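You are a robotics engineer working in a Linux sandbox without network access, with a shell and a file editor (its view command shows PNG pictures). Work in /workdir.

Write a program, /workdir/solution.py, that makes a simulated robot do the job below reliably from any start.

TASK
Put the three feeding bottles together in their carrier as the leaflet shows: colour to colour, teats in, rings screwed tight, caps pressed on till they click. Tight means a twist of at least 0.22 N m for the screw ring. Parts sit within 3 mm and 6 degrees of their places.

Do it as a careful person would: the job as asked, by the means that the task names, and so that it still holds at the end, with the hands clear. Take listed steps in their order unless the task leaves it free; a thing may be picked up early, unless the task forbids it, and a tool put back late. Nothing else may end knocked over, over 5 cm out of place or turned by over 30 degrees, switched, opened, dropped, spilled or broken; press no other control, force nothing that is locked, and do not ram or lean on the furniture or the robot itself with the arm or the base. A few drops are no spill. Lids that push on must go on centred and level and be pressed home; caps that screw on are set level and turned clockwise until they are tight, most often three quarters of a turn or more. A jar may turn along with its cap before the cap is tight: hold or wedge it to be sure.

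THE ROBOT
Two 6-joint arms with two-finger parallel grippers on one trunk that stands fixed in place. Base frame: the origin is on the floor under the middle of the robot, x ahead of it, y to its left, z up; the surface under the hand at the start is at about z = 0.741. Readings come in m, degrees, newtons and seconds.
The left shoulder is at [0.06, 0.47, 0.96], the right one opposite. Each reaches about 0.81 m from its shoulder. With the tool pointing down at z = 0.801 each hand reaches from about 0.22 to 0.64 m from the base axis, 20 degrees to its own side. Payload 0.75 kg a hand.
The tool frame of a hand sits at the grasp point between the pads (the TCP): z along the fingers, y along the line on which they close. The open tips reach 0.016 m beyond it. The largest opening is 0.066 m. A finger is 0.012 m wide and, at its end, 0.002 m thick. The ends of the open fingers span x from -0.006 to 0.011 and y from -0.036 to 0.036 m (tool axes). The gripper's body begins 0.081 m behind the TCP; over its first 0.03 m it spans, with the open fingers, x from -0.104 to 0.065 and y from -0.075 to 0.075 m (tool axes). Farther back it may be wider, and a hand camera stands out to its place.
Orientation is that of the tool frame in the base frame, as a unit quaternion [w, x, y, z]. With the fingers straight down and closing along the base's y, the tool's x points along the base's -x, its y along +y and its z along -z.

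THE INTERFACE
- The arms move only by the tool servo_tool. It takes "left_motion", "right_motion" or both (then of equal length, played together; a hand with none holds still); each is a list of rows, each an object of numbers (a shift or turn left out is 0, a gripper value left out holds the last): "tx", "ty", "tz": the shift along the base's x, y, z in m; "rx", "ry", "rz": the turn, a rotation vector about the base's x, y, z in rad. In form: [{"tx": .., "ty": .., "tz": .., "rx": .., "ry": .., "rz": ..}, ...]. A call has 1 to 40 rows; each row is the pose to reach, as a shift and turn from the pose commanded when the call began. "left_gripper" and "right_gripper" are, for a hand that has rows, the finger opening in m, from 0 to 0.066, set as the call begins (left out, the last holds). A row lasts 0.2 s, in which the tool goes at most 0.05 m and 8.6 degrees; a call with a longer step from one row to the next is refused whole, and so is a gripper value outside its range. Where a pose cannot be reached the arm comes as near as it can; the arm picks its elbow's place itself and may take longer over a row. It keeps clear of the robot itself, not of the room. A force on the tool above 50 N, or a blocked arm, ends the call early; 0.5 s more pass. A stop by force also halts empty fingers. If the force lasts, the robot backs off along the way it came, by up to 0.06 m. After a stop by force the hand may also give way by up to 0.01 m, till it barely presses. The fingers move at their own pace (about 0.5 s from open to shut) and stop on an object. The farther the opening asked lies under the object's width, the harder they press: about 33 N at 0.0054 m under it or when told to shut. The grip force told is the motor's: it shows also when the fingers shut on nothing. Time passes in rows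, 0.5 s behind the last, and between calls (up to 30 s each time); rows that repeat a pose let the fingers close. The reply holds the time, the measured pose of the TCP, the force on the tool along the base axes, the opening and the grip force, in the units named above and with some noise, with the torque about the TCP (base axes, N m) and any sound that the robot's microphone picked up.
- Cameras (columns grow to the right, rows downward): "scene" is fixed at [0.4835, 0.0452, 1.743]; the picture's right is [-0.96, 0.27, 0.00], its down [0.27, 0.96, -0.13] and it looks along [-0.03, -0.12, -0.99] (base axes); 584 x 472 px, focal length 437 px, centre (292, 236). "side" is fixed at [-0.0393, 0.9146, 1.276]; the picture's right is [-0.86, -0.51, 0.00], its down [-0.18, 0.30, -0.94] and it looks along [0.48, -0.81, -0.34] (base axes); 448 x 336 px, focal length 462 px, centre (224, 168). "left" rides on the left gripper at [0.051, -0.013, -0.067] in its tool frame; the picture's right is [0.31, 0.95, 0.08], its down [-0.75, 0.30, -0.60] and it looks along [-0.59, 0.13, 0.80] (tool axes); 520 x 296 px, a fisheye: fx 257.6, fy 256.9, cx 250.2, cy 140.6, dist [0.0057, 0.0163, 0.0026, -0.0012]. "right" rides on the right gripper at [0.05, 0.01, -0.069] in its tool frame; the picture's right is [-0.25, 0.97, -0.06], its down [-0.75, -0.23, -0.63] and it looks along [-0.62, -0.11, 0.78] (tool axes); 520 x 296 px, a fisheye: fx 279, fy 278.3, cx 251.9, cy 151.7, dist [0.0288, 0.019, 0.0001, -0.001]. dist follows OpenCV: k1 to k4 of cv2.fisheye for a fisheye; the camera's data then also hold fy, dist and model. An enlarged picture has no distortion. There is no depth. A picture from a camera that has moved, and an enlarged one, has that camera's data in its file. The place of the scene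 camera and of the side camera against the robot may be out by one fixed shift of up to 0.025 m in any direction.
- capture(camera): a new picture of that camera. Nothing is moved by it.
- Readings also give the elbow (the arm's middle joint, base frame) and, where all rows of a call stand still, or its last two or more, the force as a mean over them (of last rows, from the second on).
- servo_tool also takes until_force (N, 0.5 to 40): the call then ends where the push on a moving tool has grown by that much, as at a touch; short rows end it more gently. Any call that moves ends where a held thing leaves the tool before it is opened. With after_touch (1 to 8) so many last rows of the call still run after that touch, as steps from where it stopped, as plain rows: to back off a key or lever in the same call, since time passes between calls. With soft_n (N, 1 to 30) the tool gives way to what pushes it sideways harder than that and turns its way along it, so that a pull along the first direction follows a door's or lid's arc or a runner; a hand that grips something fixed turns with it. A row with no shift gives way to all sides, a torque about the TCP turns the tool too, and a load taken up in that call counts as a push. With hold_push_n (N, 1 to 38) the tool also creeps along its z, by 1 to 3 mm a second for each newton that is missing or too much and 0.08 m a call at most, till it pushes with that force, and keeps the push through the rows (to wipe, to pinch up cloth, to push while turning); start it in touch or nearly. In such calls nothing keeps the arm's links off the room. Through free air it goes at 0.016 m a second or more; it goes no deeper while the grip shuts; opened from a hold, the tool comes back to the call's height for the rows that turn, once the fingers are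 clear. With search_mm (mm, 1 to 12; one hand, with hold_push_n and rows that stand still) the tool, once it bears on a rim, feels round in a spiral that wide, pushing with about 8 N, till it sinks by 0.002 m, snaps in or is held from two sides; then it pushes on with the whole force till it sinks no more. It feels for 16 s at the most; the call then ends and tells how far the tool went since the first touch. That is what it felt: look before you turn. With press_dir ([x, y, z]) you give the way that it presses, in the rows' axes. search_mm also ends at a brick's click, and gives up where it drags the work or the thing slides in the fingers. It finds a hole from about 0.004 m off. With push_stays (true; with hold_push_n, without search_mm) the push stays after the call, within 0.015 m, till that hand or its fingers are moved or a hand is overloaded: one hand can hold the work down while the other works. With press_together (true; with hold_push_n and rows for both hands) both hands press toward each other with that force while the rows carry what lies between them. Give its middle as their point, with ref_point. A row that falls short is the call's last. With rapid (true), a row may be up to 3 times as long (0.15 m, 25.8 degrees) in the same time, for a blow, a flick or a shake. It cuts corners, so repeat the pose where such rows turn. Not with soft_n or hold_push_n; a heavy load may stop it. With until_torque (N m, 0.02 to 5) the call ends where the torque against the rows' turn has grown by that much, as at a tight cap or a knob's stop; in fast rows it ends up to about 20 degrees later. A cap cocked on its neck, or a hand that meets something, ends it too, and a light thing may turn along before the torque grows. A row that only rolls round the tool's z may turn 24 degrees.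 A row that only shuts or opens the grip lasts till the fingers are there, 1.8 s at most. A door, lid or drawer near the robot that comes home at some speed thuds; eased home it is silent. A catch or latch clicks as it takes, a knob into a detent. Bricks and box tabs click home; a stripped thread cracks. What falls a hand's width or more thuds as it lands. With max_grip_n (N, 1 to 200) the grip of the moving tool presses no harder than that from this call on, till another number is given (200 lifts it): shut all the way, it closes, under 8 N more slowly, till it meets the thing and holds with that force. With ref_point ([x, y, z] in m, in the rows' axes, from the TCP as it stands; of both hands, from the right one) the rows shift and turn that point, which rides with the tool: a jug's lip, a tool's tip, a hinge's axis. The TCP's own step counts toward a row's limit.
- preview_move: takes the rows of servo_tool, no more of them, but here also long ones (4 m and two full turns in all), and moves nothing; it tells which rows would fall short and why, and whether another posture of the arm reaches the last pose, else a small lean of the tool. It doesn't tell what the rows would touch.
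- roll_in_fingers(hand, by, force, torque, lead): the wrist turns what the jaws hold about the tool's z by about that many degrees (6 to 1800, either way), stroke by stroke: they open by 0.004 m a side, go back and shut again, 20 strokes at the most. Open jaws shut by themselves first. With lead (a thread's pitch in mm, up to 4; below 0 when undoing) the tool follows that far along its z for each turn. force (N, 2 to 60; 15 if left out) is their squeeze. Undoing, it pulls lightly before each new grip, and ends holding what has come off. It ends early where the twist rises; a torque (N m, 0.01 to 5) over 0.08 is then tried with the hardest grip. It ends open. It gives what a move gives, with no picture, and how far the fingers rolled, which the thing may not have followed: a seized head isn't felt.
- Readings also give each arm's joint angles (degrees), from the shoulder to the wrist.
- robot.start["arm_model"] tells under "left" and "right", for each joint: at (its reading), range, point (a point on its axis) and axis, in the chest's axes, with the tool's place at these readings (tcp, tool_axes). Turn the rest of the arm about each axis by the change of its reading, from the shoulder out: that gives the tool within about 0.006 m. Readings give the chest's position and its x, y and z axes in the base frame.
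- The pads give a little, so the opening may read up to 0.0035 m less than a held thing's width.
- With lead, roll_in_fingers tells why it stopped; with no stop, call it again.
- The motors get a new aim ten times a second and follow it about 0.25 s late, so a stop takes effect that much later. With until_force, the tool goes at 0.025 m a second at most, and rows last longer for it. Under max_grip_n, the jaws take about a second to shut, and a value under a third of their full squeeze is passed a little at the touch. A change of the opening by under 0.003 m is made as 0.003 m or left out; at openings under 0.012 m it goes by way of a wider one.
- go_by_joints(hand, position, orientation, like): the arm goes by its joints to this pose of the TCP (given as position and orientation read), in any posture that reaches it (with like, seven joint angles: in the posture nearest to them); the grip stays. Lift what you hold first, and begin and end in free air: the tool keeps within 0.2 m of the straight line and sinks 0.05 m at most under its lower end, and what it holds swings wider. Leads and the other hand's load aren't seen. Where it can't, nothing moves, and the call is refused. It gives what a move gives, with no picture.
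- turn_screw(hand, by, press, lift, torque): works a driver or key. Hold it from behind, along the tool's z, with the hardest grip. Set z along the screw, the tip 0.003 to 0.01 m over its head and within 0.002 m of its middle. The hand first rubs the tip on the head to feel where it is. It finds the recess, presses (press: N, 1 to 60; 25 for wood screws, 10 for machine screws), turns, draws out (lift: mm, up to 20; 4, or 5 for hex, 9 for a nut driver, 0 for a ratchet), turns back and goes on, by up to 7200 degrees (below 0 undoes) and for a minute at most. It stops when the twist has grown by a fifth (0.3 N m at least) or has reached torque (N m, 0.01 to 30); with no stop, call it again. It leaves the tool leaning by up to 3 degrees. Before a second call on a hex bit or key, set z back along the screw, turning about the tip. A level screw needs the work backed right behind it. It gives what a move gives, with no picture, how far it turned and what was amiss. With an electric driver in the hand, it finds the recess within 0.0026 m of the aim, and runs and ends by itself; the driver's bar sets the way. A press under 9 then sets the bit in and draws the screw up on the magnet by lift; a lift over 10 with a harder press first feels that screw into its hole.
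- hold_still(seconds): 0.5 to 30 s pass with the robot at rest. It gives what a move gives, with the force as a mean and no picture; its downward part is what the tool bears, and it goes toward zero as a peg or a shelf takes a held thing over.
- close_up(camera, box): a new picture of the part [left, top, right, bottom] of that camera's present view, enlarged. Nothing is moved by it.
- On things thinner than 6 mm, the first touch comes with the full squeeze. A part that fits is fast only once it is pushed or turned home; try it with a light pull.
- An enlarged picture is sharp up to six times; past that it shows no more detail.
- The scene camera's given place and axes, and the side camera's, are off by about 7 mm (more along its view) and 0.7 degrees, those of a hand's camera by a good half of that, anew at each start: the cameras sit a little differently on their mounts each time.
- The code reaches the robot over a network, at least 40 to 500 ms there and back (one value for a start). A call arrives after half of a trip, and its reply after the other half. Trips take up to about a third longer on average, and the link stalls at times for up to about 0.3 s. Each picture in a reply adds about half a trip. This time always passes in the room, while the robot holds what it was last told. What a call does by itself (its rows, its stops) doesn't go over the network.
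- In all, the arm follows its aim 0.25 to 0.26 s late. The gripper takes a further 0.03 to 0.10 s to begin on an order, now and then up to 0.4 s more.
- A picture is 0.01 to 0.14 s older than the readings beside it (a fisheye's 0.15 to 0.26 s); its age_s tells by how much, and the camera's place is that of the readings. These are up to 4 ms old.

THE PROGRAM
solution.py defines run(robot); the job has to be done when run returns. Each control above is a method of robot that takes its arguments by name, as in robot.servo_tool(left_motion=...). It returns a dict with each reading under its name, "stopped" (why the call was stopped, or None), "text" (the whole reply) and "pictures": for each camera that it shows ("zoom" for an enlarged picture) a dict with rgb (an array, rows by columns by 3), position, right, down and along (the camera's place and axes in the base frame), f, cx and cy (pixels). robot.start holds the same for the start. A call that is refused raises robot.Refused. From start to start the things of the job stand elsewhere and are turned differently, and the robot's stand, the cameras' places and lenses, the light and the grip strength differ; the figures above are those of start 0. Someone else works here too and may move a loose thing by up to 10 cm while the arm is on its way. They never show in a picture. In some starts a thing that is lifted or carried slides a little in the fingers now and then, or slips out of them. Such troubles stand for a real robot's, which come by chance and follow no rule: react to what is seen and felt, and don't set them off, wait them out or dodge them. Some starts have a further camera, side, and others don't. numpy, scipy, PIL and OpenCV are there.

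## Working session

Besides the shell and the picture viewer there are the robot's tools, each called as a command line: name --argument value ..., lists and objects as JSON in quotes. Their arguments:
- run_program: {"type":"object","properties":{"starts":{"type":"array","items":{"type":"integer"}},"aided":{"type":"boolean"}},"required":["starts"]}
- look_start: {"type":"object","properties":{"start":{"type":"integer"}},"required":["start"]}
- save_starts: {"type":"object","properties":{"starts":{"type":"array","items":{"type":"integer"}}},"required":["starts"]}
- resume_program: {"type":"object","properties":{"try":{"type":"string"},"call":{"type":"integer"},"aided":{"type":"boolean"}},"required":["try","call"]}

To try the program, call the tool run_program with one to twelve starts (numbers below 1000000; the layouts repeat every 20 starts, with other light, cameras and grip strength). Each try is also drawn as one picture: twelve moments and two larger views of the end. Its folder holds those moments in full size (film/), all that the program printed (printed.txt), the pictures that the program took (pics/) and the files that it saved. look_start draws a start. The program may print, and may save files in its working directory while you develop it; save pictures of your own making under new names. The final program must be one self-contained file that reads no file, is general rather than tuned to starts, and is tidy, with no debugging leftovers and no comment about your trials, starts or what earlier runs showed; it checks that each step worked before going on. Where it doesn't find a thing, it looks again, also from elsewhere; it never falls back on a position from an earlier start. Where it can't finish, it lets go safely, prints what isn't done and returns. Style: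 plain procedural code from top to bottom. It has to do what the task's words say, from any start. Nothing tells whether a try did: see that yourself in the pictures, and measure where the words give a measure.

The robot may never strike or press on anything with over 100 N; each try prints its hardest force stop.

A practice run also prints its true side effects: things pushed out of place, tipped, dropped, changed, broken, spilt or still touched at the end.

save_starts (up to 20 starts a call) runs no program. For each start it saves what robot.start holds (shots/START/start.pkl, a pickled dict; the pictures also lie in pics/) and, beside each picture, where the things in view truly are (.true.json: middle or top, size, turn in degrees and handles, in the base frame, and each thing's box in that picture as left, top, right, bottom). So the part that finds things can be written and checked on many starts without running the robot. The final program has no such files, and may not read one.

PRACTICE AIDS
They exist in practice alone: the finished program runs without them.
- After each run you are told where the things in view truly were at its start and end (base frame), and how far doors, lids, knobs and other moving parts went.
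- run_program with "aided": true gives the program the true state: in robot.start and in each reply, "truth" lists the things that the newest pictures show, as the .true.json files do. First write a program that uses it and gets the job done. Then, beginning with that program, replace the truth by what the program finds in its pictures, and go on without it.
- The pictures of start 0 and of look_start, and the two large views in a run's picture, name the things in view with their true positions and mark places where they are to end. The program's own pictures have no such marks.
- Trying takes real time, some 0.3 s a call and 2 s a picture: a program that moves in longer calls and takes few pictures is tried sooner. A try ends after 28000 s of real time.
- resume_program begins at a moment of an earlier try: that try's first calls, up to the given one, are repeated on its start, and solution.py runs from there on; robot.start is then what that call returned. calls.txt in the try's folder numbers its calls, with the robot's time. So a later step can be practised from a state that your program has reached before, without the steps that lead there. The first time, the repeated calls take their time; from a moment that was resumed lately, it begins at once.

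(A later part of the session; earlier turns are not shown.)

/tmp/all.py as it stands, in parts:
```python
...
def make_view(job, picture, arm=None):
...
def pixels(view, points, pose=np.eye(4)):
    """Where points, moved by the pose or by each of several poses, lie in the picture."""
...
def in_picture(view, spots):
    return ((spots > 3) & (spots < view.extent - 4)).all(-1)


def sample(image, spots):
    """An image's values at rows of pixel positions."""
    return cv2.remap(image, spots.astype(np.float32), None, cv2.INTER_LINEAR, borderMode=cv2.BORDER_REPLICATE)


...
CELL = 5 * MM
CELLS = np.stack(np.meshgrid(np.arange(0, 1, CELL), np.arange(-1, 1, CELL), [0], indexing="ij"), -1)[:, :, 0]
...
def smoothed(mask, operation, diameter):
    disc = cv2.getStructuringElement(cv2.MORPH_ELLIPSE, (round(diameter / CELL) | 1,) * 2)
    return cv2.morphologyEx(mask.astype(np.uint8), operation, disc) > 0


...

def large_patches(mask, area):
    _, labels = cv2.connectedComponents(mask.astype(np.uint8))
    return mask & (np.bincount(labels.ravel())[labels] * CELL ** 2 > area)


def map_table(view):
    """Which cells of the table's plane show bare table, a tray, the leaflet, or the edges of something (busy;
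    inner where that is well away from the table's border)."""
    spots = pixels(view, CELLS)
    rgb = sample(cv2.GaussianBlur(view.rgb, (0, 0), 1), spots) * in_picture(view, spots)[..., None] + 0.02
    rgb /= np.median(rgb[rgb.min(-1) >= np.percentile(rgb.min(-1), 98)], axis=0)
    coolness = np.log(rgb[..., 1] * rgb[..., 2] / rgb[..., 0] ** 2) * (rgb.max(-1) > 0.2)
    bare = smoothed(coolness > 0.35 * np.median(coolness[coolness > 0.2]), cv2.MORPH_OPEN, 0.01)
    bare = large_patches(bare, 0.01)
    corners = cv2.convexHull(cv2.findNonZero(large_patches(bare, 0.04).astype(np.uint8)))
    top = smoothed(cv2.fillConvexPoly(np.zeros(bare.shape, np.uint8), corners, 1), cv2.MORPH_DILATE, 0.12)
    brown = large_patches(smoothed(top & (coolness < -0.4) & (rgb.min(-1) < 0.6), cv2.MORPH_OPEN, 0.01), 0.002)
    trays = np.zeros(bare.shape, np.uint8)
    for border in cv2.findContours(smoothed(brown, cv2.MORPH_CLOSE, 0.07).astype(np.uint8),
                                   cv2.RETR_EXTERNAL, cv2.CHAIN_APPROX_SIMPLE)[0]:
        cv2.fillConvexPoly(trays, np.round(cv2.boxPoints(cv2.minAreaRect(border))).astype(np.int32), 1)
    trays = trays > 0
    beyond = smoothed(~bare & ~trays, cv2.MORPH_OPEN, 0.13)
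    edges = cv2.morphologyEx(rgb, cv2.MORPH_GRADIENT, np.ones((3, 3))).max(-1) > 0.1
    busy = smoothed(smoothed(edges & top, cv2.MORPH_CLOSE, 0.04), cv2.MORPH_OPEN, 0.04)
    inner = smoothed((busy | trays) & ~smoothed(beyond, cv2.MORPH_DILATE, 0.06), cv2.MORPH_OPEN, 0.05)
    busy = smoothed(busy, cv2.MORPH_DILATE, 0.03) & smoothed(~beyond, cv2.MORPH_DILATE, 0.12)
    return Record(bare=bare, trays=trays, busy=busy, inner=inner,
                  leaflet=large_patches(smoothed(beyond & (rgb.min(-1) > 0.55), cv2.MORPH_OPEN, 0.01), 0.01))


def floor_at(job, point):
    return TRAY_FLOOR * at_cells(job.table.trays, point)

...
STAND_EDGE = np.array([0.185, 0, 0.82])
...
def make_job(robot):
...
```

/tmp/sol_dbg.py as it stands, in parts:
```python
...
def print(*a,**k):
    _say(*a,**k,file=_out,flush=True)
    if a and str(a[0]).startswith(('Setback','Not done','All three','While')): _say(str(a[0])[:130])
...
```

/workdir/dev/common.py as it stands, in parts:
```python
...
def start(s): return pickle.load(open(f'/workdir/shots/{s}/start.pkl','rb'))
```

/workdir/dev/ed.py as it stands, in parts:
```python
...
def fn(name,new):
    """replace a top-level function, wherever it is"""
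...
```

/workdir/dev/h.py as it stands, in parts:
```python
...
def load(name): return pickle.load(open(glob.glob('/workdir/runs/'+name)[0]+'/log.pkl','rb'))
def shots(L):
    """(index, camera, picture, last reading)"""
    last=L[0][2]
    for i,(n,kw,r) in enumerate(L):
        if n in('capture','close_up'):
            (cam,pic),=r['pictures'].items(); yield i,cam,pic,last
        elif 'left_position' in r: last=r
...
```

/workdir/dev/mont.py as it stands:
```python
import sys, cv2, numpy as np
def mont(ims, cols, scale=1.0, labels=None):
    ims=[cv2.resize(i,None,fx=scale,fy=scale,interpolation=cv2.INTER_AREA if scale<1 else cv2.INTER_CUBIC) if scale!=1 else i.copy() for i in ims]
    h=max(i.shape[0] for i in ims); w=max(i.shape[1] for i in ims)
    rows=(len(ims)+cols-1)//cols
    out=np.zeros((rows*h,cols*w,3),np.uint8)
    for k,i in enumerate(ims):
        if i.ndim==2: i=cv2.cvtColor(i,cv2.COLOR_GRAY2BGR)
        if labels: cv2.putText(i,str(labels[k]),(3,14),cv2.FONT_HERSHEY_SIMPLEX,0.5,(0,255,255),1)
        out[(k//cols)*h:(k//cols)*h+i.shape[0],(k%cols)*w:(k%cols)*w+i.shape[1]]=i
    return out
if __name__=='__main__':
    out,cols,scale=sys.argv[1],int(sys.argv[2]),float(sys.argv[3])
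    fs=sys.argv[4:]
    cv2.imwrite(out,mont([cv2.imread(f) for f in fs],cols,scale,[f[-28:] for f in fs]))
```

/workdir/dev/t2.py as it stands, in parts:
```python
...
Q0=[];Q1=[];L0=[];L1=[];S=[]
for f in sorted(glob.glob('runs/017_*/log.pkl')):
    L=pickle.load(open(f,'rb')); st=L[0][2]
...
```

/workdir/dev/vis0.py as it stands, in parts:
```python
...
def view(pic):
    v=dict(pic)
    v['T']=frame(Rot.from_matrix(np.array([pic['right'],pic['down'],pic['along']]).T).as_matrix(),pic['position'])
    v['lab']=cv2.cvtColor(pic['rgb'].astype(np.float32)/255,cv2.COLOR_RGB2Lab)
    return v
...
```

```bash
cd /workdir && cat dev/h.py dev/log.py dev/ed.py dev/t11.py sb.sh dev/hold.py; ls runs | tail -30; nproc; free -g
```

```text
import sys,pickle,glob,time,os
sys.path.insert(0,'/workdir/dev')
from mont import mont
_src=''.join(open(f).read() for f in sorted(glob.glob('/workdir/src/p*.py'))); open('/tmp/all.py','w').write(_src)
exec(compile(_src,'/tmp/all.py','exec'))
np.set_printoptions(precision=2,suppress=True,linewidth=220)
KIND={'bottle carrier':'carrier','feeding bottle':'bottle','bottle teat':'teat','screw ring':'ring','teat cap':'cap'}
def load(name): return pickle.load(open(glob.glob('/workdir/runs/'+name)[0]+'/log.pkl','rb'))
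def shots(L):
    """(index, camera, picture, last reading)"""
    last=L[0][2]
    for i,(n,kw,r) in enumerate(L):
        if n in('capture','close_up'):
            (cam,pic),=r['pictures'].items(); yield i,cam,pic,last
        elif 'left_position' in r: last=r
def dots(view,sets,k=2,im=None):
    if im is None: im=cv2.resize((view.rgb[...,::-1]*255).astype(np.uint8),None,fx=k,fy=k,interpolation=cv2.INTER_CUBIC)
    for P,col in sets:
        for p in P:
            if abs(p).max()<3000: cv2.circle(im,tuple(int(x) for x in np.round(((p+.5)*k-.5)*16)),18,col,-1,cv2.LINE_AA,4)
    return im
def fake_job(L):
    S=list(shots(L)); z=iter([s for s in S if s[1]=='zoom'])
    robot=Record(capture=lambda camera:{'pictures':{'scene':S[0][2]}},close_up=lambda camera,box:{'pictures':{'zoom':next(z)[2]}})
    job=Record(size=1.0,errors=np.zeros(36),scene_errors=np.zeros(6),robot=robot,things=[],chance=np.random.default_rng(0),reading=L[0][2],arms=[make_arm(L[0][2],h) for h in('left','right')])
    link(job); return job
def link(job): job.arms[0].errors,job.arms[1].errors,job.scene_errors=np.split(job.errors,[15,30])
def fake_survey(job):
    whole,views=scene_views(job); busy=CELLS[job.table.busy]
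    d=np.array([norm((pixels(v,busy)-v.extent/2)/v.extent,axis=1) for v in views]).argmin(0)
    for k,v in enumerate(views): v.cells=busy[d==k]
    for k in('ring','carrier','teat','bottle','cap'):
        f=search(job,views,[make_thing(k,c,None) for c in dict(teat=['yellow']*3,carrier=['white']).get(k,COLOURS)],STANDING[k],dict(ring=.05,carrier=.02).get(k,.012))
        if k in('ring','carrier'): job.size*=np.mean([p.larger for p in f])
    return whole,views
BGR=dict(pink=(255,0,255),blue=(255,0,0),green=(0,160,0),yellow=(0,0,255),white=(0,0,0))
def overlay(job,v,k=1.5,things=None): return dots(v,[(pixels(v,job.size*l.points,l.thing.pose),BGR[l.thing.colour]) for l in outlines(job,v,things or job.things,50)],k)
STARTS=(100,101,102,103,104,105,106,107,108,109,110,16)
def note_fit(*a): pass
def note_move(*a): pass
def true_of(*a): return ''
def job_at(run,n):
    job,_=pickle.load(open(glob.glob('/workdir/runs/'+run)[0]+'/job%03d.pkl'%n,'rb')); link(job)
    for t in [job.carrier,*job.parts]: t.shape=SHAPES[t.kind]
    return job


import pickle as _pickle, time as _time, os as _os
np.set_printoptions(precision=1,suppress=True,linewidth=200)
_out=open('out.txt','w')
_say=print
D=Record(LOG=[],map=None,resumed=False,setbacks=0,truth=[],n=0,im=None,view=None,base=0,job=None,ids={})
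def print(*a,**k):
    _say(*a,**k,file=_out,flush=True)
    if a and str(a[0]).startswith(('Setback','Not done','All three','While')): _say(str(a[0])[:130])
_KIND={'bottle carrier':'carrier','feeding bottle':'bottle','bottle teat':'teat','screw ring':'ring','teat cap':'cap'}
def _mine(x):
    k,b,dz=D.map; c=(x['centre'][0]+1j*x['centre'][1])*k+b
    return np.array([c.real,c.imag,x['centre'][2]+dz])
def true_of(job,t):
    T=[x for x in D.truth if _KIND.get(x['name'])==t.kind]
    if not T or D.map is None: return ''
    m=middle_of(job,t); x=min(T,key=lambda x:norm(_mine(x)-m))
    return 'E%s tilt %d/%.0f'%(((m-_mine(x))*1000).round(1),x['tilt'],lean(t.pose)/DEG)+(' yaw %.0f'%((bearing(t.pose[:3,0])/DEG-np.angle(D.map[0])/DEG-x['yaw']+45)%90-45) if t.shape.angular else '')
def note_calibration(job):
    print('\nsize %.4f'%job.size,*[(a.errors[:9]*np.repeat([1/DEG,1000],[6,3])).round(1) for a in job.arms])
    T=[x for n,k,r in D.LOG[1:] for x in r.get('truth') or [] if x['name'] in _KIND]
    if not T: return
    A=np.array([middle_of(job,t) for t in job.things]); B=np.array([min((x['centre'] for x in T if _KIND[x['name']]==t.kind),key=lambda c:norm(c[:2]-a[:2])) for t,a in zip(job.things,A)])
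    a,b=A[:,:2]@[1,1j],B[:,:2]@[1,1j]; k=np.vdot(b-b.mean(),a-a.mean()); k/=abs(k)
    D.map=k,a.mean()-k*b.mean(),np.mean(A[:,2]-B[:,2]); print('map residual %.1f'%(abs(a-k*b-D.map[1]).max()*1000))
_BGR=dict(pink=(255,0,255),blue=(255,0,0),green=(0,160,0),yellow=(0,0,255),white=(0,0,0))
def note_fit(job,view,things,lines,frame,before):
    if view is not D.view:
        D.view=view; D.n=len(D.LOG)-1+D.base; D.im=np.ascontiguousarray((view.rgb[...,::-1]*255).astype(np.uint8)); D.lines={}
    for l in lines: D.lines[id(l.thing)]=pixels(view,job.size*l.points,l.thing.pose),_BGR[l.thing.colour]
    im=D.im.copy()
    for P,col in D.lines.values():
        for p in P:
            if abs(p).max()<3000: cv2.circle(im,tuple(int(x) for x in np.round(p*16)),14,col,-1,cv2.LINE_AA,4)
    cv2.imwrite('f%03d.jpg'%D.n,im,[cv2.IMWRITE_JPEG_QUALITY,92])
    d=untwist(inv(frame)@things[0].pose@inv(before)@frame)*np.repeat([1000,1/DEG],3); t=things[0] if things[0].kind=='carrier' else things[-1]
    print('    #%d fit %s%s sup %.2f share %.2f d%s'%(D.n,'held ' if any(a.held is t for a in job.arms) else '',t.kind+'+'*(len(things)>1),support_of(lines),sum(l.share for l in lines if l.thing is t),d.round(1)),true_of(job,t))
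def note_move(job,arm,goal,tag=''):
    r=job.reading
    print('      [%d] %s off%s F%s T%.2f g%.1f'%(len(D.LOG)-1+D.base,tag,(steps_from(goal,tool_now(job,arm))*np.repeat([1000,1/DEG],3)).round(1),np.round(r.get(arm.side+'_mean force',r[arm.side+'_wrist_force'])),r[arm.side+'_torque'][2],gap_now(job,arm)*1000))
def note_step_down(job,arm,miss):
    print(' (%.1f %.1f %.1f|%.0f)'%(*(miss*1000),job.reading[arm.side+'_wrist_force'][2]),end='')
def _slim(job):
    keep=job.robot,job.views; job.robot=None; job.views=[]
    _pickle.dump((job,D.map),open('job%03d.pkl'%(len(D.LOG)-1+D.base),'wb')); job.robot,job.views=keep
def note_step(job,name):
    print('==== %s call %d t %.0f'%(name,len(D.LOG)-1+D.base,job.reading['t'])); _slim(job)
    if name==OPT.get('until'): raise SystemExit
def note_setback(job):
    D.setbacks+=1; print('     at call',len(D.LOG)-1+D.base); _slim(job); return D.setbacks>=OPT.get('setbacks',99)
def resume(job):
    D.job=job
    if not OPT.get('resume'): return job
    old,D.map=_pickle.load(open(OPT['resume'],'rb')); old.robot=job.robot; D.resumed=not OPT.get('survey'); D.base=int(OPT['resume'][-7:-4]); D.job=old
    if 'left_position' in job.robot.start0: old.reading=job.robot.start0
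    old.arms[0].errors,old.arms[1].errors,old.scene_errors=np.split(old.errors,[15,30])
    for a,b in [(old,job),*zip(old.arms,job.arms),*zip([old.carrier,*old.parts],[job.carrier,*job.parts])]:
        for k,v in vars(b).items():
            if k=='shape' or not hasattr(a,k): setattr(a,k,v)
    if OPT.get('survey'): back_off(old)
    return old
def resumed(job):
    r=D.resumed; D.resumed=False; return r
_run=run
def run(robot):
    start=robot.start
    if OPT.get('resume'): start=_pickle.load(open(_os.path.dirname(OPT['resume'])+'/log.pkl','rb'))[0][2]
    LOG=D.LOG; LOG.append(('start',{},start))
    def wrap(name):
        def f(**kw):
            r=getattr(robot,name)(**kw); LOG.append((name,kw,r)); D.truth=r.get('truth') or D.truth
            if r.get('stopped') or r.get('heard'): print('      [%d] stopped: %s; heard: %s'%(len(LOG)-1+D.base,(r.get('stopped') or '')[:150],r.get('heard')))
            return r
        return f
    proxy=Record(start=start,start0=robot.start,Refused=robot.Refused,**{n:wrap(n) for n in('servo_tool','capture','close_up','hold_still','preview_move','go_by_joints')})
    try:
        _run(proxy)
        proxy.capture(camera='scene')
    except SystemExit: pass
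    except Exception:
        import traceback; print(traceback.format_exc()); raise
    finally:
        _pickle.dump(LOG,open('log.pkl','wb')); _say('cpu %.0f s, calls %d'%(_time.process_time(),len(LOG)))
def ed(f,*pairs):
    import glob
    f=glob.glob('/workdir/src/'+f+'*')[0] if '/' not in f else f
    s=open(f).read()
    for a,b in zip(pairs[::2],pairs[1::2]):
        assert s.count(a)==1,(s.count(a),a)
        s=s.replace(a,b)
    open(f,'w').write(s)
def fn(name,new):
    """replace a top-level function, wherever it is"""
    import glob,re
    for f in glob.glob('/workdir/src/p*.py'):
        s=open(f).read(); m=re.search(r'^def %s\(.*?(?=\n\n\n|\Z)'%name,s,re.S|re.M)
        if m:
            rest=s[m.end():]
            if new.strip(): s=s[:m.start()]+new.strip('\n')+(rest or '\n')
            else: s=s[:m.start()].rstrip('\n')+(rest or '\n') if not s[:m.start()].rstrip('\n').split('\n')[-1].startswith('# ---') else s[:m.start()]+rest.lstrip('\n')
            open(f,'w').write(s); return
    raise KeyError(name)
from h import *
def load_job(s):
    L=load('017_start%d'%s); old=pickle.load(open('/tmp/cal%d.pkl'%s,'rb')); job=old; link(job)
    i,_,pic,_=next(shots(L)); job.overview=make_view(job,pic); job.table=map_table(job.overview); job.reading=list(shots(L))[-1][3]
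    th=[]
    for k in('carrier','bottle','teat','ring','cap'):
        for n,t in enumerate(t for t in old.things if t.kind==k): th.append(make_thing(k,t.colour,t.pose,COLOURS[n] if k=='teat' else t.colour)); th[-1].home=t.pose
    job.things=th; job.carrier=th[0]; job.parts=th[1:]
    for a in job.arms:
        vs=[v for v in job.views if v.arm is a]; a.mounted=bool(vs); a.last_view=vs[-1] if vs else None; a.pushing=np.zeros(6)
    job.furniture=furniture_points(job); return job
if __name__=='__main__':
  ims=[]
  for s in [int(a) for a in sys.argv[1:]] or STARTS:
    job=load_job(s); t=time.time(); spot=slide_way(job)[-1]; print(s,'now %.2f'%work_cost(job,job.carrier.pose[None])[0],'spot',spot[:2,3],round(bearing(spot[:3,0])/DEG),'%.2f'%work_cost(job,spot[None])[0],'%.1fs'%(time.time()-t))
    arms=[a for a in job.arms if a.mounted]
    T=job.table; im=np.zeros(T.bare.shape+(3,),np.uint8); im[T.bare]=(200,120,60); im[T.trays]=(40,80,140)
    plan_grasp(job,job.carrier,spot,arms); job.carrier.pose=spot
    for p in np.vstack([skin_points(job,job.things),job.furniture]):
        if p[0]<.99: im[int(p[0]/CELL+.5),int((p[1]+1)/CELL+.5)]=(0,255-min(255,int(p[2]*800)),255)
    ims.append(im[::-1,::-1][:,40:-10].copy())
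    import io,contextlib; out=[]
    for p in job.parts:
        f=io.StringIO()
        with contextlib.redirect_stdout(f):
            try: plan_grasp(job,p,seat_of(job,p),arms)
            except Setback: pass
        w=f.getvalue().split(); out.append('%s%s:%s/%s/%s'%(p.kind[0],w[1][0],w[3][:3],w[5],w[9][1:]))
        p.pose=seat_of(job,p); p.aboard=True
    print('    ',*out,'%.1fs'%(time.time()-t))
  cv2.imwrite('v/a.png',mont(ims,4))
#!/bin/bash
# sb.sh RUN [lines before] [max]
for f in runs/$1*/out.txt; do echo "######## $f"; grep -m${3:-99} -B${2:-4} -E "^Setback|Traceback" $f | cut -c1-140; done
from h import *
run,side,kind,a,b=sys.argv[1:6]; L=load(run); d=glob.glob('/workdir/runs/'+run)[0]
job,(k,b0,dz)=pickle.load(open(sorted(glob.glob(d+'/job*.pkl'))[0],'rb')); link(job); arm=job.arms[side=='right']; last=None
for i,(n,kw,r) in enumerate(L):
    if 'left_position' in r: job.reading=r
    if int(a)<=i<=int(b):
        tool=tool_now(job,arm); T=[x for x in r.get('truth') or [] if KIND.get(x['name'])==kind]
        def mine(x): c=(x['centre'][0]+1j*x['centre'][1])*k+b0; return np.array([c.real,c.imag,x['centre'][2]+dz])
        s=''
        if T:
            x=min(T,key=lambda x:norm(mine(x)-tool[:3,3])); s='in tool %s tilt %s yaw-hand %.0f'%((apply(inv(tool),mine(x)[None])[0]*1000).round(1),x['tilt'],(x['yaw']-bearing(tool[:3,1])/DEG)%360)
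        print(i,n[:5],len(kw.get(side+'_motion',[])),(tool[:3,3]*1000).round(),'g%.1f'%(gap_now(job,arm)*1000),s)
017_start110
017_start16
018_start100
019_start100
020_start100
021_start100
022_start100
023_start100
024_start101
024_start102
024_start103
025_start103
026_start103
027_start104
027_start105
027_start106
027_start107
027_start108
028_start0
029_start0
030_start209
030_start210
030_start211
030_start212
030_start213
030_start214
030_start215
030_start217
030_start218
030_start219
2
               total        used        free      shared  buff/cache   available
Mem:               3           0           3           0           0           3
Swap:              0           0           0
```

View /workdir/start0/pics/000_scene.png

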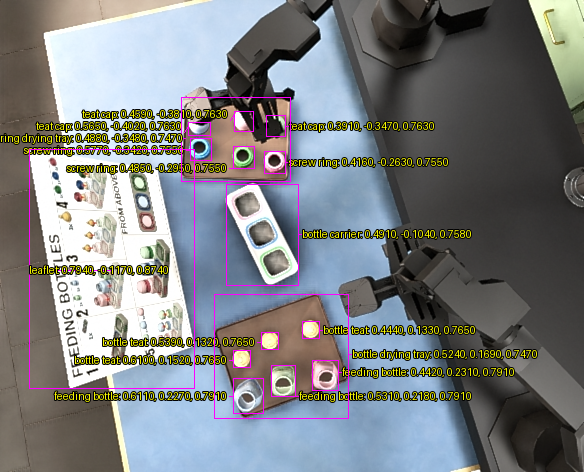

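```bash
cd /workdir && head -20 runs/030_start213/out.txt | cut -c1-260; cat > dev/m1.py <<'E'
from h import *
ims=[]
for run in sys.argv[1:]:
    L=load(run); job=make_job(Record(start=L[0][2])); i,_,pic,_=next(shots(L)); v=make_view(job,pic); T=map_table(v)
    rgb=(sample(v.rgb,pixels(v,CELLS))*in_picture(v,pixels(v,CELLS))[...,None]*255).astype(np.uint8)[...,::-1]
    im=np.zeros(T.bare.shape+(3,),np.uint8); im[T.bare]=(200,120,60); im[T.trays]=(40,80,140); im[T.leaflet]=(255,255,255); im[T.busy]=im[T.busy]//2+np.array([0,100,0],np.uint8)
    ims+=[rgb[::-1,::-1][:,40:-10].copy(),im[::-1,::-1][:,40:-10].copy()]
cv2.imwrite('v/a.png',cv2.resize(mont(ims,2 if len(ims)<5 else 4),None,fx=1.5 if len(ims)<5 else 1,fy=1.5 if len(ims)<5 else 1))
E
python3 dev/m1.py 030_start213 030_start214
```

```text
   ring 0.93#1 0.83#0 0.79#2 next 0.00   carrier 0.91#0 next 0.00    #6 fit carrier sup 0.91 share 1.00 d[-0. -0.  0.  0.  0. -0.] 
   ring 0.91#1 0.85#0 0.83#2 next 0.00   teat 0.97#2 0.95#1 0.93#0 next 0.00   bottle 0.83#2 0.81#0 0.81#1 next 0.00   cap  next 0.27 missing [('cap', 'pink'), ('cap', 'blue'), ('cap', 'green')]
   cap  next 0.28 missing [('cap', 'pink'), ('cap', 'blue'), ('cap', 'green')]
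   cap  next 0.24 missing [('cap', 'pink'), ('cap', 'blue'), ('cap', 'green')]
<0.84>[4/4 16][6/6 2][6/6 2][7/7 1][7/7 1][4/4 0][7/7 1][8/8 0]<0.75>[3/3 11]<0.78>[2/2 4][6/6 5][5/5 0][4/4 1][2/2 0][4/4 0][4/4 0]
size 1.0608 [-0.8  0.3 -0.5  2.4  0.7  2.2  0.9 -0.6 -9.7] [-0.5  0.  -0.1  1.8 -0.7  2.5 -0.6 -1.4 -8.8]
map residual 0.8
==== pink bottle call 52 t 129
   slide [-170.2   21.8] 45 work 0.88 overlap [ 0.  0.  0.  5. 10. 14. 16. 19. 19.  5.  0.  0.]
   grasp left cost 0.48 tilt 23 strain 0.00 crowd 0.00 [-38.  48.  71. -21.  43.  43.]
    #55 fit carrier sup 0.84 share 0.83 d[-0.7  0.2  0.   0.   0.  -0.4] E[-1.   0.2 -0.2] tilt 0/0 yaw -0
      [57]  off[-0.3 -0.7  0.3 -0.2 -0.3  0.2] F[-5.  4.  2.] T-0.08 g44.9
      gap 17.1 force 33
      [59] E[ 0.4  2.  -0.2] tilt 0/0 yaw -0 off[ 9.4  7.4 -0.5 -0.  -0.2  0.4] F[ 9. -6. -4.] T-0.12 g17.4
      [60] E[-0.2  3.  -0.2] tilt 0/0 yaw -0 off[-0.5 -0.9 -0.8  0.2 -0.1 -0.1] F[ 8. -4. -5.] T-0.11 g17.4
      [61] E[-1.6  3.3 -0.2] tilt 0/0 yaw -0 off[-8.5 -3.6 -2.   0.2  0.6 -1.3] F[ 2. -0. -3.] T-0.15 g17.4
    #66 fit carrier sup 0.60 share 0.87 d[-1.5  1.   0.   0.   0.   0.5] E[-0.7  0.9 -0.2] tilt 0/0 yaw -0
   grasp left cost 0.08 tilt 16 strain 0.00 crowd 0.00 [-18.  11. 119.  15.  41. -62.]
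    #68 fit bottle sup 0.85 share 0.65 d[ 0.3 -0.3  0.   0.   0.   0.9] E[0.3 0.4 0.2] tilt 0/0 yaw 1
      [70]  off[-0.5  1.  -1.5 -0.1  0.2 -0.2] F[ 1. -1.  2.] T0.06 g60.3
```

View /workdir/v/a.png

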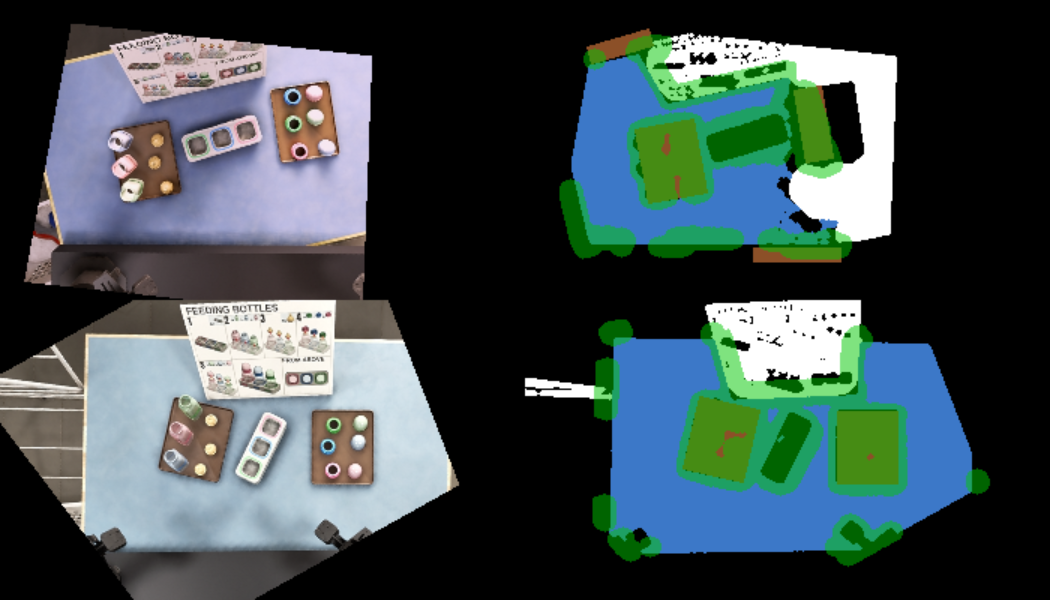

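save_starts --starts '[300,301,302,303,304,305,306,307,308,309,310,311,312,313,314,315,316,317,318,319]'

```text
shots/300: start.pkl, pics/000_scene.true.json, pics/000_right.true.json, pics/000_left.true.json, pics/000_side.true.json
shots/301: start.pkl, pics/000_scene.true.json, pics/000_right.true.json, pics/000_left.true.json, pics/000_side.true.json
shots/302: start.pkl, pics/000_scene.true.json, pics/000_right.true.json, pics/000_left.true.json, pics/000_side.true.json
shots/303: start.pkl, pics/000_scene.true.json, pics/000_right.true.json, pics/000_left.true.json, pics/000_side.true.json
shots/304: start.pkl, pics/000_scene.true.json, pics/000_right.true.json, pics/000_left.true.json, pics/000_side.true.json
shots/305: start.pkl, pics/000_scene.true.json, pics/000_right.true.json, pics/000_left.true.json, pics/000_side.true.json
shots/306: start.pkl, pics/000_scene.true.json, pics/000_right.true.json, pics/000_left.true.json, pics/000_side.true.json
shots/307: start.pkl, pics/000_scene.true.json, pics/000_right.true.json, pics/000_left.true.json, pics/000_side.true.json
shots/308: start.pkl, pics/000_scene.true.json, pics/000_right.true.json, pics/000_left.true.json, pics/000_side.true.json
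shots/309: start.pkl, pics/000_scene.true.json, pics/000_right.true.json, pics/000_left.true.json, pics/000_side.true.json
shots/310: start.pkl, pics/000_scene.true.json, pics/000_right.true.json, pics/000_left.true.json, pics/000_side.true.json
shots/311: start.pkl, pics/000_scene.true.json, pics/000_right.true.json, pics/000_left.true.json, pics/000_side.true.json
shots/312: start.pkl, pics/000_scene.true.json, pics/000_right.true.json, pics/000_left.true.json, pics/000_side.true.json
shots/313: start.pkl, pics/000_scene.true.json, pics/000_right.true.json, pics/000_left.true.json, pics/000_side.true.json
shots/314: start.pkl, pics/000_scene.true.json, pics/000_right.true.json, pics/000_left.true.json, pics/000_side.true.json
shots/315: start.pkl, pics/000_scene.true.json, pics/000_right.true.json, pics/000_left.true.json, pics/000_side.true.json
shots/316: start.pkl, pics/000_scene.true.json, pics/000_right.true.json, pics/000_left.true.json, pics/000_side.true.json
shots/317: start.pkl, pics/000_scene.true.json, pics/000_right.true.json, pics/000_left.true.json, pics/000_side.true.json
shots/318: start.pkl, pics/000_scene.true.json, pics/000_right.true.json, pics/000_left.true.json, pics/000_side.true.json
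shots/319: start.pkl, pics/000_scene.true.json, pics/000_right.true.json, pics/000_left.true.json, pics/000_side.true.json
```

save_starts --starts '[320,321,322,323,324,325,326,327,328,329,330,331,332,333,334,335,336,337,338,339]'

```text
shots/320: start.pkl, pics/000_scene.true.json, pics/000_right.true.json, pics/000_left.true.json, pics/000_side.true.json
shots/321: start.pkl, pics/000_scene.true.json, pics/000_right.true.json, pics/000_left.true.json, pics/000_side.true.json
shots/322: start.pkl, pics/000_scene.true.json, pics/000_right.true.json, pics/000_left.true.json, pics/000_side.true.json
shots/323: start.pkl, pics/000_scene.true.json, pics/000_right.true.json, pics/000_left.true.json, pics/000_side.true.json
shots/324: start.pkl, pics/000_scene.true.json, pics/000_right.true.json, pics/000_left.true.json, pics/000_side.true.json
shots/325: start.pkl, pics/000_scene.true.json, pics/000_right.true.json, pics/000_left.true.json, pics/000_side.true.json
shots/326: start.pkl, pics/000_scene.true.json, pics/000_right.true.json, pics/000_left.true.json, pics/000_side.true.json
shots/327: start.pkl, pics/000_scene.true.json, pics/000_right.true.json, pics/000_left.true.json, pics/000_side.true.json
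shots/328: start.pkl, pics/000_scene.true.json, pics/000_right.true.json, pics/000_left.true.json, pics/000_side.true.json
shots/329: start.pkl, pics/000_scene.true.json, pics/000_right.true.json, pics/000_left.true.json, pics/000_side.true.json
shots/330: start.pkl, pics/000_scene.true.json, pics/000_right.true.json, pics/000_left.true.json, pics/000_side.true.json
shots/331: start.pkl, pics/000_scene.true.json, pics/000_right.true.json, pics/000_left.true.json, pics/000_side.true.json
shots/332: start.pkl, pics/000_scene.true.json, pics/000_right.true.json, pics/000_left.true.json, pics/000_side.true.json
shots/333: start.pkl, pics/000_scene.true.json, pics/000_right.true.json, pics/000_left.true.json, pics/000_side.true.json
shots/334: start.pkl, pics/000_scene.true.json, pics/000_right.true.json, pics/000_left.true.json, pics/000_side.true.json
shots/335: start.pkl, pics/000_scene.true.json, pics/000_right.true.json, pics/000_left.true.json, pics/000_side.true.json
shots/336: start.pkl, pics/000_scene.true.json, pics/000_right.true.json, pics/000_left.true.json, pics/000_side.true.json
shots/337: start.pkl, pics/000_scene.true.json, pics/000_right.true.json, pics/000_left.true.json, pics/000_side.true.json
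shots/338: start.pkl, pics/000_scene.true.json, pics/000_right.true.json, pics/000_left.true.json, pics/000_side.true.json
shots/339: start.pkl, pics/000_scene.true.json, pics/000_right.true.json, pics/000_left.true.json, pics/000_side.true.json
```

```bash
cd /workdir && cat > dev/m2.py <<'E'
from h import *
V={}
for f in sorted(glob.glob('shots/*/start.pkl')):
    s=pickle.load(open(f,'rb')); V[f.split('/')[1]]=s['pictures']['scene']
for d in sorted(glob.glob('runs/017_*')+glob.glob('runs/030_*')):
    L=pickle.load(open(d+'/log.pkl','rb')); V['r'+d.split('start')[1]]=next(shots(L))[2]
pickle.dump(V,open('/tmp/scenes.pkl','wb')); print(list(V))
job=Record(scene_errors=np.zeros(6)); ims=[]
for k,pic in V.items():
    if k[0]=='3' and len(k)==3:
        v=make_view(job,pic); rgb=(sample(v.rgb,pixels(v,CELLS))*in_picture(v,pixels(v,CELLS))[...,None]*255).astype(np.uint8)[::-1,::-1,::-1][:,40:-10].copy()
        cv2.putText(rgb,k,(2,18),0,.7,(0,255,255),2); ims.append(cv2.resize(rgb,None,fx=.75,fy=.75,interpolation=cv2.INTER_AREA))
cv2.imwrite('v/a.png',mont(ims,5))
E
python3 dev/m2.py
```

```text
['0', '1', '10', '1006', '1016', '11', '12', '13', '14', '15', '16', '17', '18', '19', '2', '20', '21', '22', '3', '300', '301', '302', '303', '304', '305', '306', '307', '308', '309', '310', '311', '312', '313', '314', '315', '316', '317', '318', '319', '320', '321', '322', '323', '324', '325', '326', '327', '328', '329', '330', '331', '332', '333', '334', '335', '336', '337', '338', '339', '36', '4', '40', '5', '6', '7', '8', '9', 'r100', 'r101', 'r102', 'r103', 'r104', 'r105', 'r106', 'r107', 'r108', 'r109', 'r110', 'r16', 'r209', 'r210', 'r211', 'r212', 'r213', 'r214', 'r215', 'r217', 'r218', 'r219']
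```

View /workdir/v/a.png

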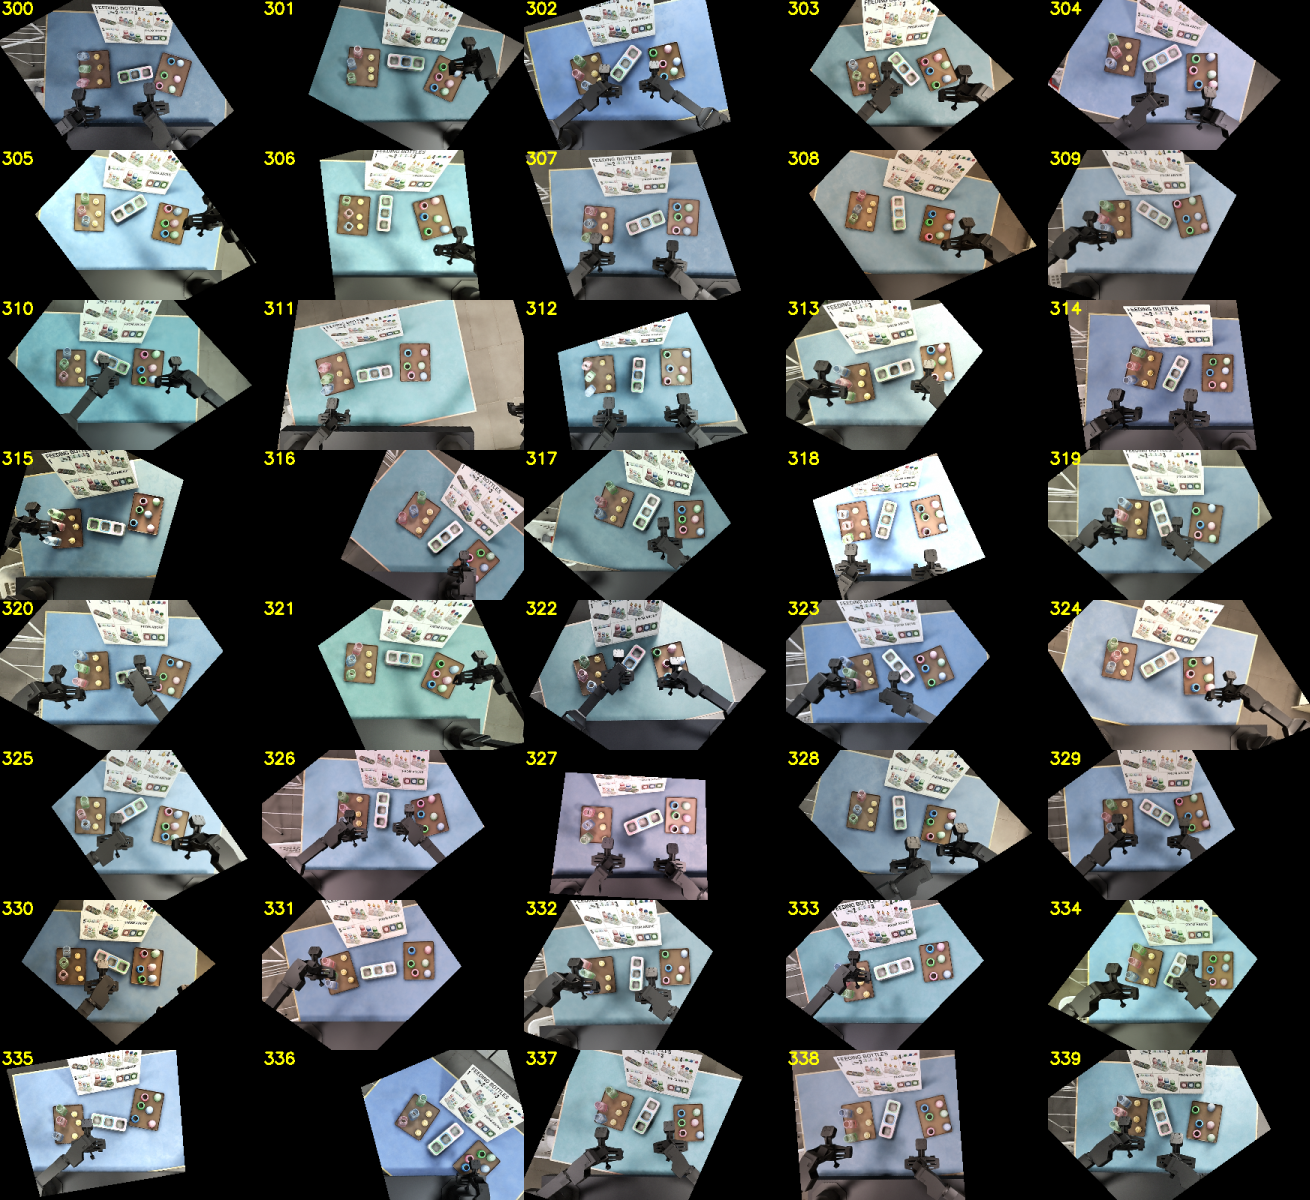

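```bash
cd /workdir && cp -r src src_bak3 && python3 - <<'E'
import sys; sys.path.insert(0,'dev')
from ed import *
fn('map_table','''
def map_table(view):
    """Which cells of the table's plane show bare table, a tray, the leaflet, or the edges of something (busy;
    inner where that is well away from the table's border). Bare table is bluish, or else part of the largest calm."""
    spots = pixels(view, CELLS)
    seen = in_picture(view, spots) & (CELLS[..., 0] > STAND_EDGE[0])
    rgb = sample(cv2.GaussianBlur(view.rgb, (0, 0), 1), spots) * seen[..., None] + 0.02
    rgb /= np.median(rgb[rgb.min(-1) >= np.percentile(rgb.min(-1), 98)], axis=0)
    steps = cv2.morphologyEx(rgb, cv2.MORPH_GRADIENT, np.ones((3, 3))).max(-1)
    calm = patch_areas(smoothed(seen & (steps < 0.07), cv2.MORPH_OPEN, 0.03))
    coolness = np.log(rgb[..., 1] * rgb[..., 2] / rgb[..., 0] ** 2) * (rgb.max(-1) > 0.2)
    blue = smoothed(coolness > 0.35 * max(np.median(coolness[calm == calm.max()]), 0.2), cv2.MORPH_OPEN, 0.01)
    areas = patch_areas(blue | (calm == calm.max()))
    bare, corners = areas > 0.01, cv2.convexHull(cv2.findNonZero((areas > 0.04).astype(np.uint8)))
    top = smoothed(cv2.fillConvexPoly(np.zeros(bare.shape, np.uint8), corners, 1), cv2.MORPH_DILATE, 0.12)
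    brown = patch_areas(smoothed(top & (coolness < -0.4) & (rgb.min(-1) < 0.7), cv2.MORPH_OPEN, 0.01)) > 0.002
    trays = np.zeros(bare.shape, np.uint8)
    for border in cv2.findContours(smoothed(brown, cv2.MORPH_CLOSE, 0.07).astype(np.uint8),
                                   cv2.RETR_EXTERNAL, cv2.CHAIN_APPROX_SIMPLE)[0]:
        cv2.fillConvexPoly(trays, np.round(cv2.boxPoints(cv2.minAreaRect(border))).astype(np.int32), 1)
    trays = trays > 0
    beyond = smoothed(~bare & ~trays, cv2.MORPH_OPEN, 0.13)
    busy = smoothed(smoothed((steps > 0.1) & top, cv2.MORPH_CLOSE, 0.04), cv2.MORPH_OPEN, 0.04)
    inner = smoothed((busy | trays) & ~smoothed(beyond, cv2.MORPH_DILATE, 0.06), cv2.MORPH_OPEN, 0.05)
    busy = smoothed(busy, cv2.MORPH_DILATE, 0.03) & smoothed(~beyond, cv2.MORPH_DILATE, 0.12)
    return Record(bare=bare, trays=trays, busy=busy, inner=inner,
                  leaflet=patch_areas(smoothed(beyond & (rgb.min(-1) > 0.55), cv2.MORPH_OPEN, 0.01)) > 0.01)
''')
fn('large_patches','''
def patch_areas(mask):
    """For each cell of a mask, the area of the patch that it belongs to."""
    _, labels = cv2.connectedComponents(mask.astype(np.uint8))
    return mask * np.bincount(labels.ravel())[labels] * CELL ** 2
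''')
E
cat > dev/m3.py <<'E'
from h import *
V=pickle.load(open('/tmp/scenes.pkl','rb')); job=Record(scene_errors=np.zeros(6)); ims=[]
keys=[k for k in V if eval(sys.argv[1])]
for k in keys:
    v=make_view(job,V[k]); T=map_table(v)
    im=np.zeros(T.bare.shape+(3,),np.uint8); im[T.bare]=(200,120,60); im[T.trays]=(40,80,200); im[T.leaflet]=(255,255,255); im[T.inner]=im[T.inner]//2+np.array([0,100,0],np.uint8)
    im=im[::-1,::-1][:170,40:-10].copy(); cv2.putText(im,k,(2,18),0,.7,(0,255,255),2); ims.append(cv2.resize(im,None,fx=.65,fy=.65,interpolation=cv2.INTER_AREA))
cv2.imwrite('v/a.png',mont(ims,6))
E
python3 dev/m3.py "(k[0]=='3' and len(k)==3) or k in('r213','r218')"
python3 - <<'E'
import json,glob
for s in (300,301,302,313,318):
    for x in json.load(open('/workdir/shots/%d/pics/000_scene.true.json'%s)):
        x=x if isinstance(x,dict) else None
        if x and ('tray' in x['name'] or 'carrier' in x['name'] or 'leaf' in x['name']): print(s,x['name'],x.get('size'),x.get('yaw'),x.get('centre'))
E
```

```text
(no output)
```

View /workdir/v/a.png

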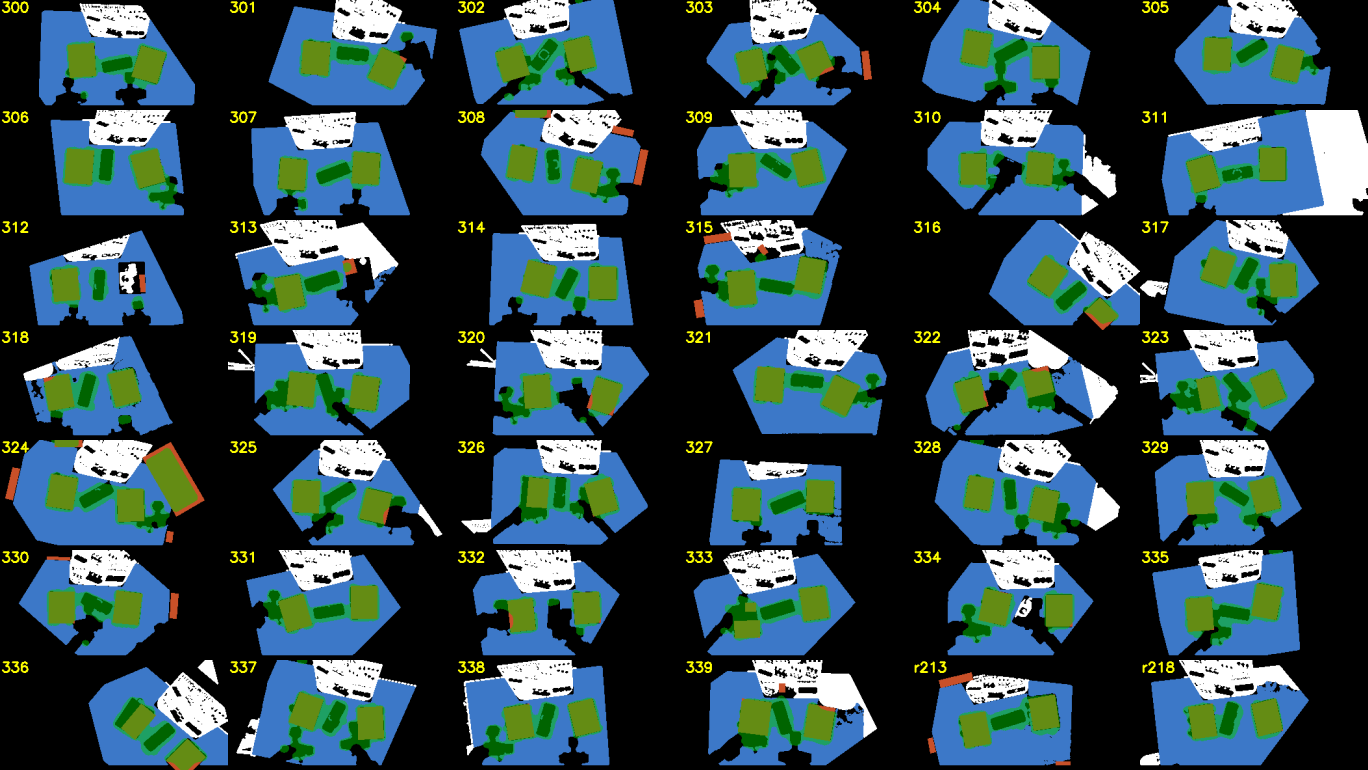

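```bash
cd /workdir && python3 - <<'E'
import json,glob
d=json.load(open('/workdir/shots/300/pics/000_scene.true.json')); print(type(d), list(d)[:5] if isinstance(d,dict) else d[0])
for s in (300,301,302,303,305,306,312,313,316,318):
    d=json.load(open('/workdir/shots/%d/pics/000_scene.true.json'%s)); T=[v for v in d.values() if isinstance(v,list)][0]
    print(s,*['%s %s'%(x['name'][:9],x.get('size')) for x in sorted(T,key=lambda x:x['name']) if ('tray' in x['name'] or 'carrier' in x['name'] or 'leaf' in x['name'])])
print([x for x in T if 'leaf' in x['name'] or 'tray' in x['name']])
E
cat > dev/m4.py <<'E'
from h import *
ims=[]
for run in ('030_start213','030_start209'):
    S=list(shots(load(run))); z=[s for s in S if s[1]=='zoom']; h=[s for s in S if s[1]=='right']
    ims+=[cv2.resize(z[k][2]['rgb'][...,::-1],(520,420)) for k in (0,2)]
    ims+=[cv2.copyMakeBorder(h[3][2]['rgb'][...,::-1].copy(),0,124,0,0,0)]
cv2.imwrite('v/a.png',mont(ims,3))
E
python3 dev/m4.py
```

```text
<class 'dict'> ['time_s', 'things']
300 bottle ca [0.229, 0.082, 0.034] bottle dr [0.206, 0.253, 0.011] ring dryi [0.206, 0.253, 0.011]
301 bottle ca [0.238, 0.085, 0.036] leaflet [0.42, 0.193, 0.265] ring dryi [0.208, 0.253, 0.011]
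302 bottle ca [0.249, 0.089, 0.037] bottle dr [0.203, 0.242, 0.012] ring dryi [0.203, 0.242, 0.012]
303 bottle ca [0.243, 0.087, 0.036] bottle dr [0.207, 0.242, 0.011] ring dryi [0.207, 0.242, 0.011]
305 bottle ca [0.24, 0.086, 0.036] ring dryi [0.204, 0.249, 0.012]
306 bottle ca [0.232, 0.083, 0.035] ring dryi [0.205, 0.259, 0.012]
312 bottle ca [0.226, 0.081, 0.034] bottle dr [0.202, 0.246, 0.012] leaflet [0.42, 0.193, 0.265] ring dryi [0.202, 0.246, 0.012]
313 bottle ca [0.254, 0.091, 0.038] bottle dr [0.198, 0.249, 0.011] ring dryi [0.198, 0.249, 0.011]
316 bottle ca [0.249, 0.089, 0.037] leaflet [0.42, 0.193, 0.265] ring dryi [0.209, 0.251, 0.012]
318 bottle ca [0.245, 0.088, 0.037] bottle dr [0.196, 0.255, 0.011] ring dryi [0.196, 0.255, 0.011]
[{'name': 'bottle drying tray', 'centre': [0.528, 0.329, 0.751], 'size': [0.196, 0.255, 0.011], 'yaw': -81.0, 'tilt': 0, 'foot_top_z': [0.745, 0.756], 'box': [365, 225, 513, 407]}, {'name': 'ring drying tray', 'centre': [0.561, -0.169, 0.751], 'size': [0.196, 0.255, 0.011], 'yaw': -77.0, 'tilt': 0, 'foot_top_z': [0.745, 0.756], 'box': [67, 142, 212, 309]}]
```

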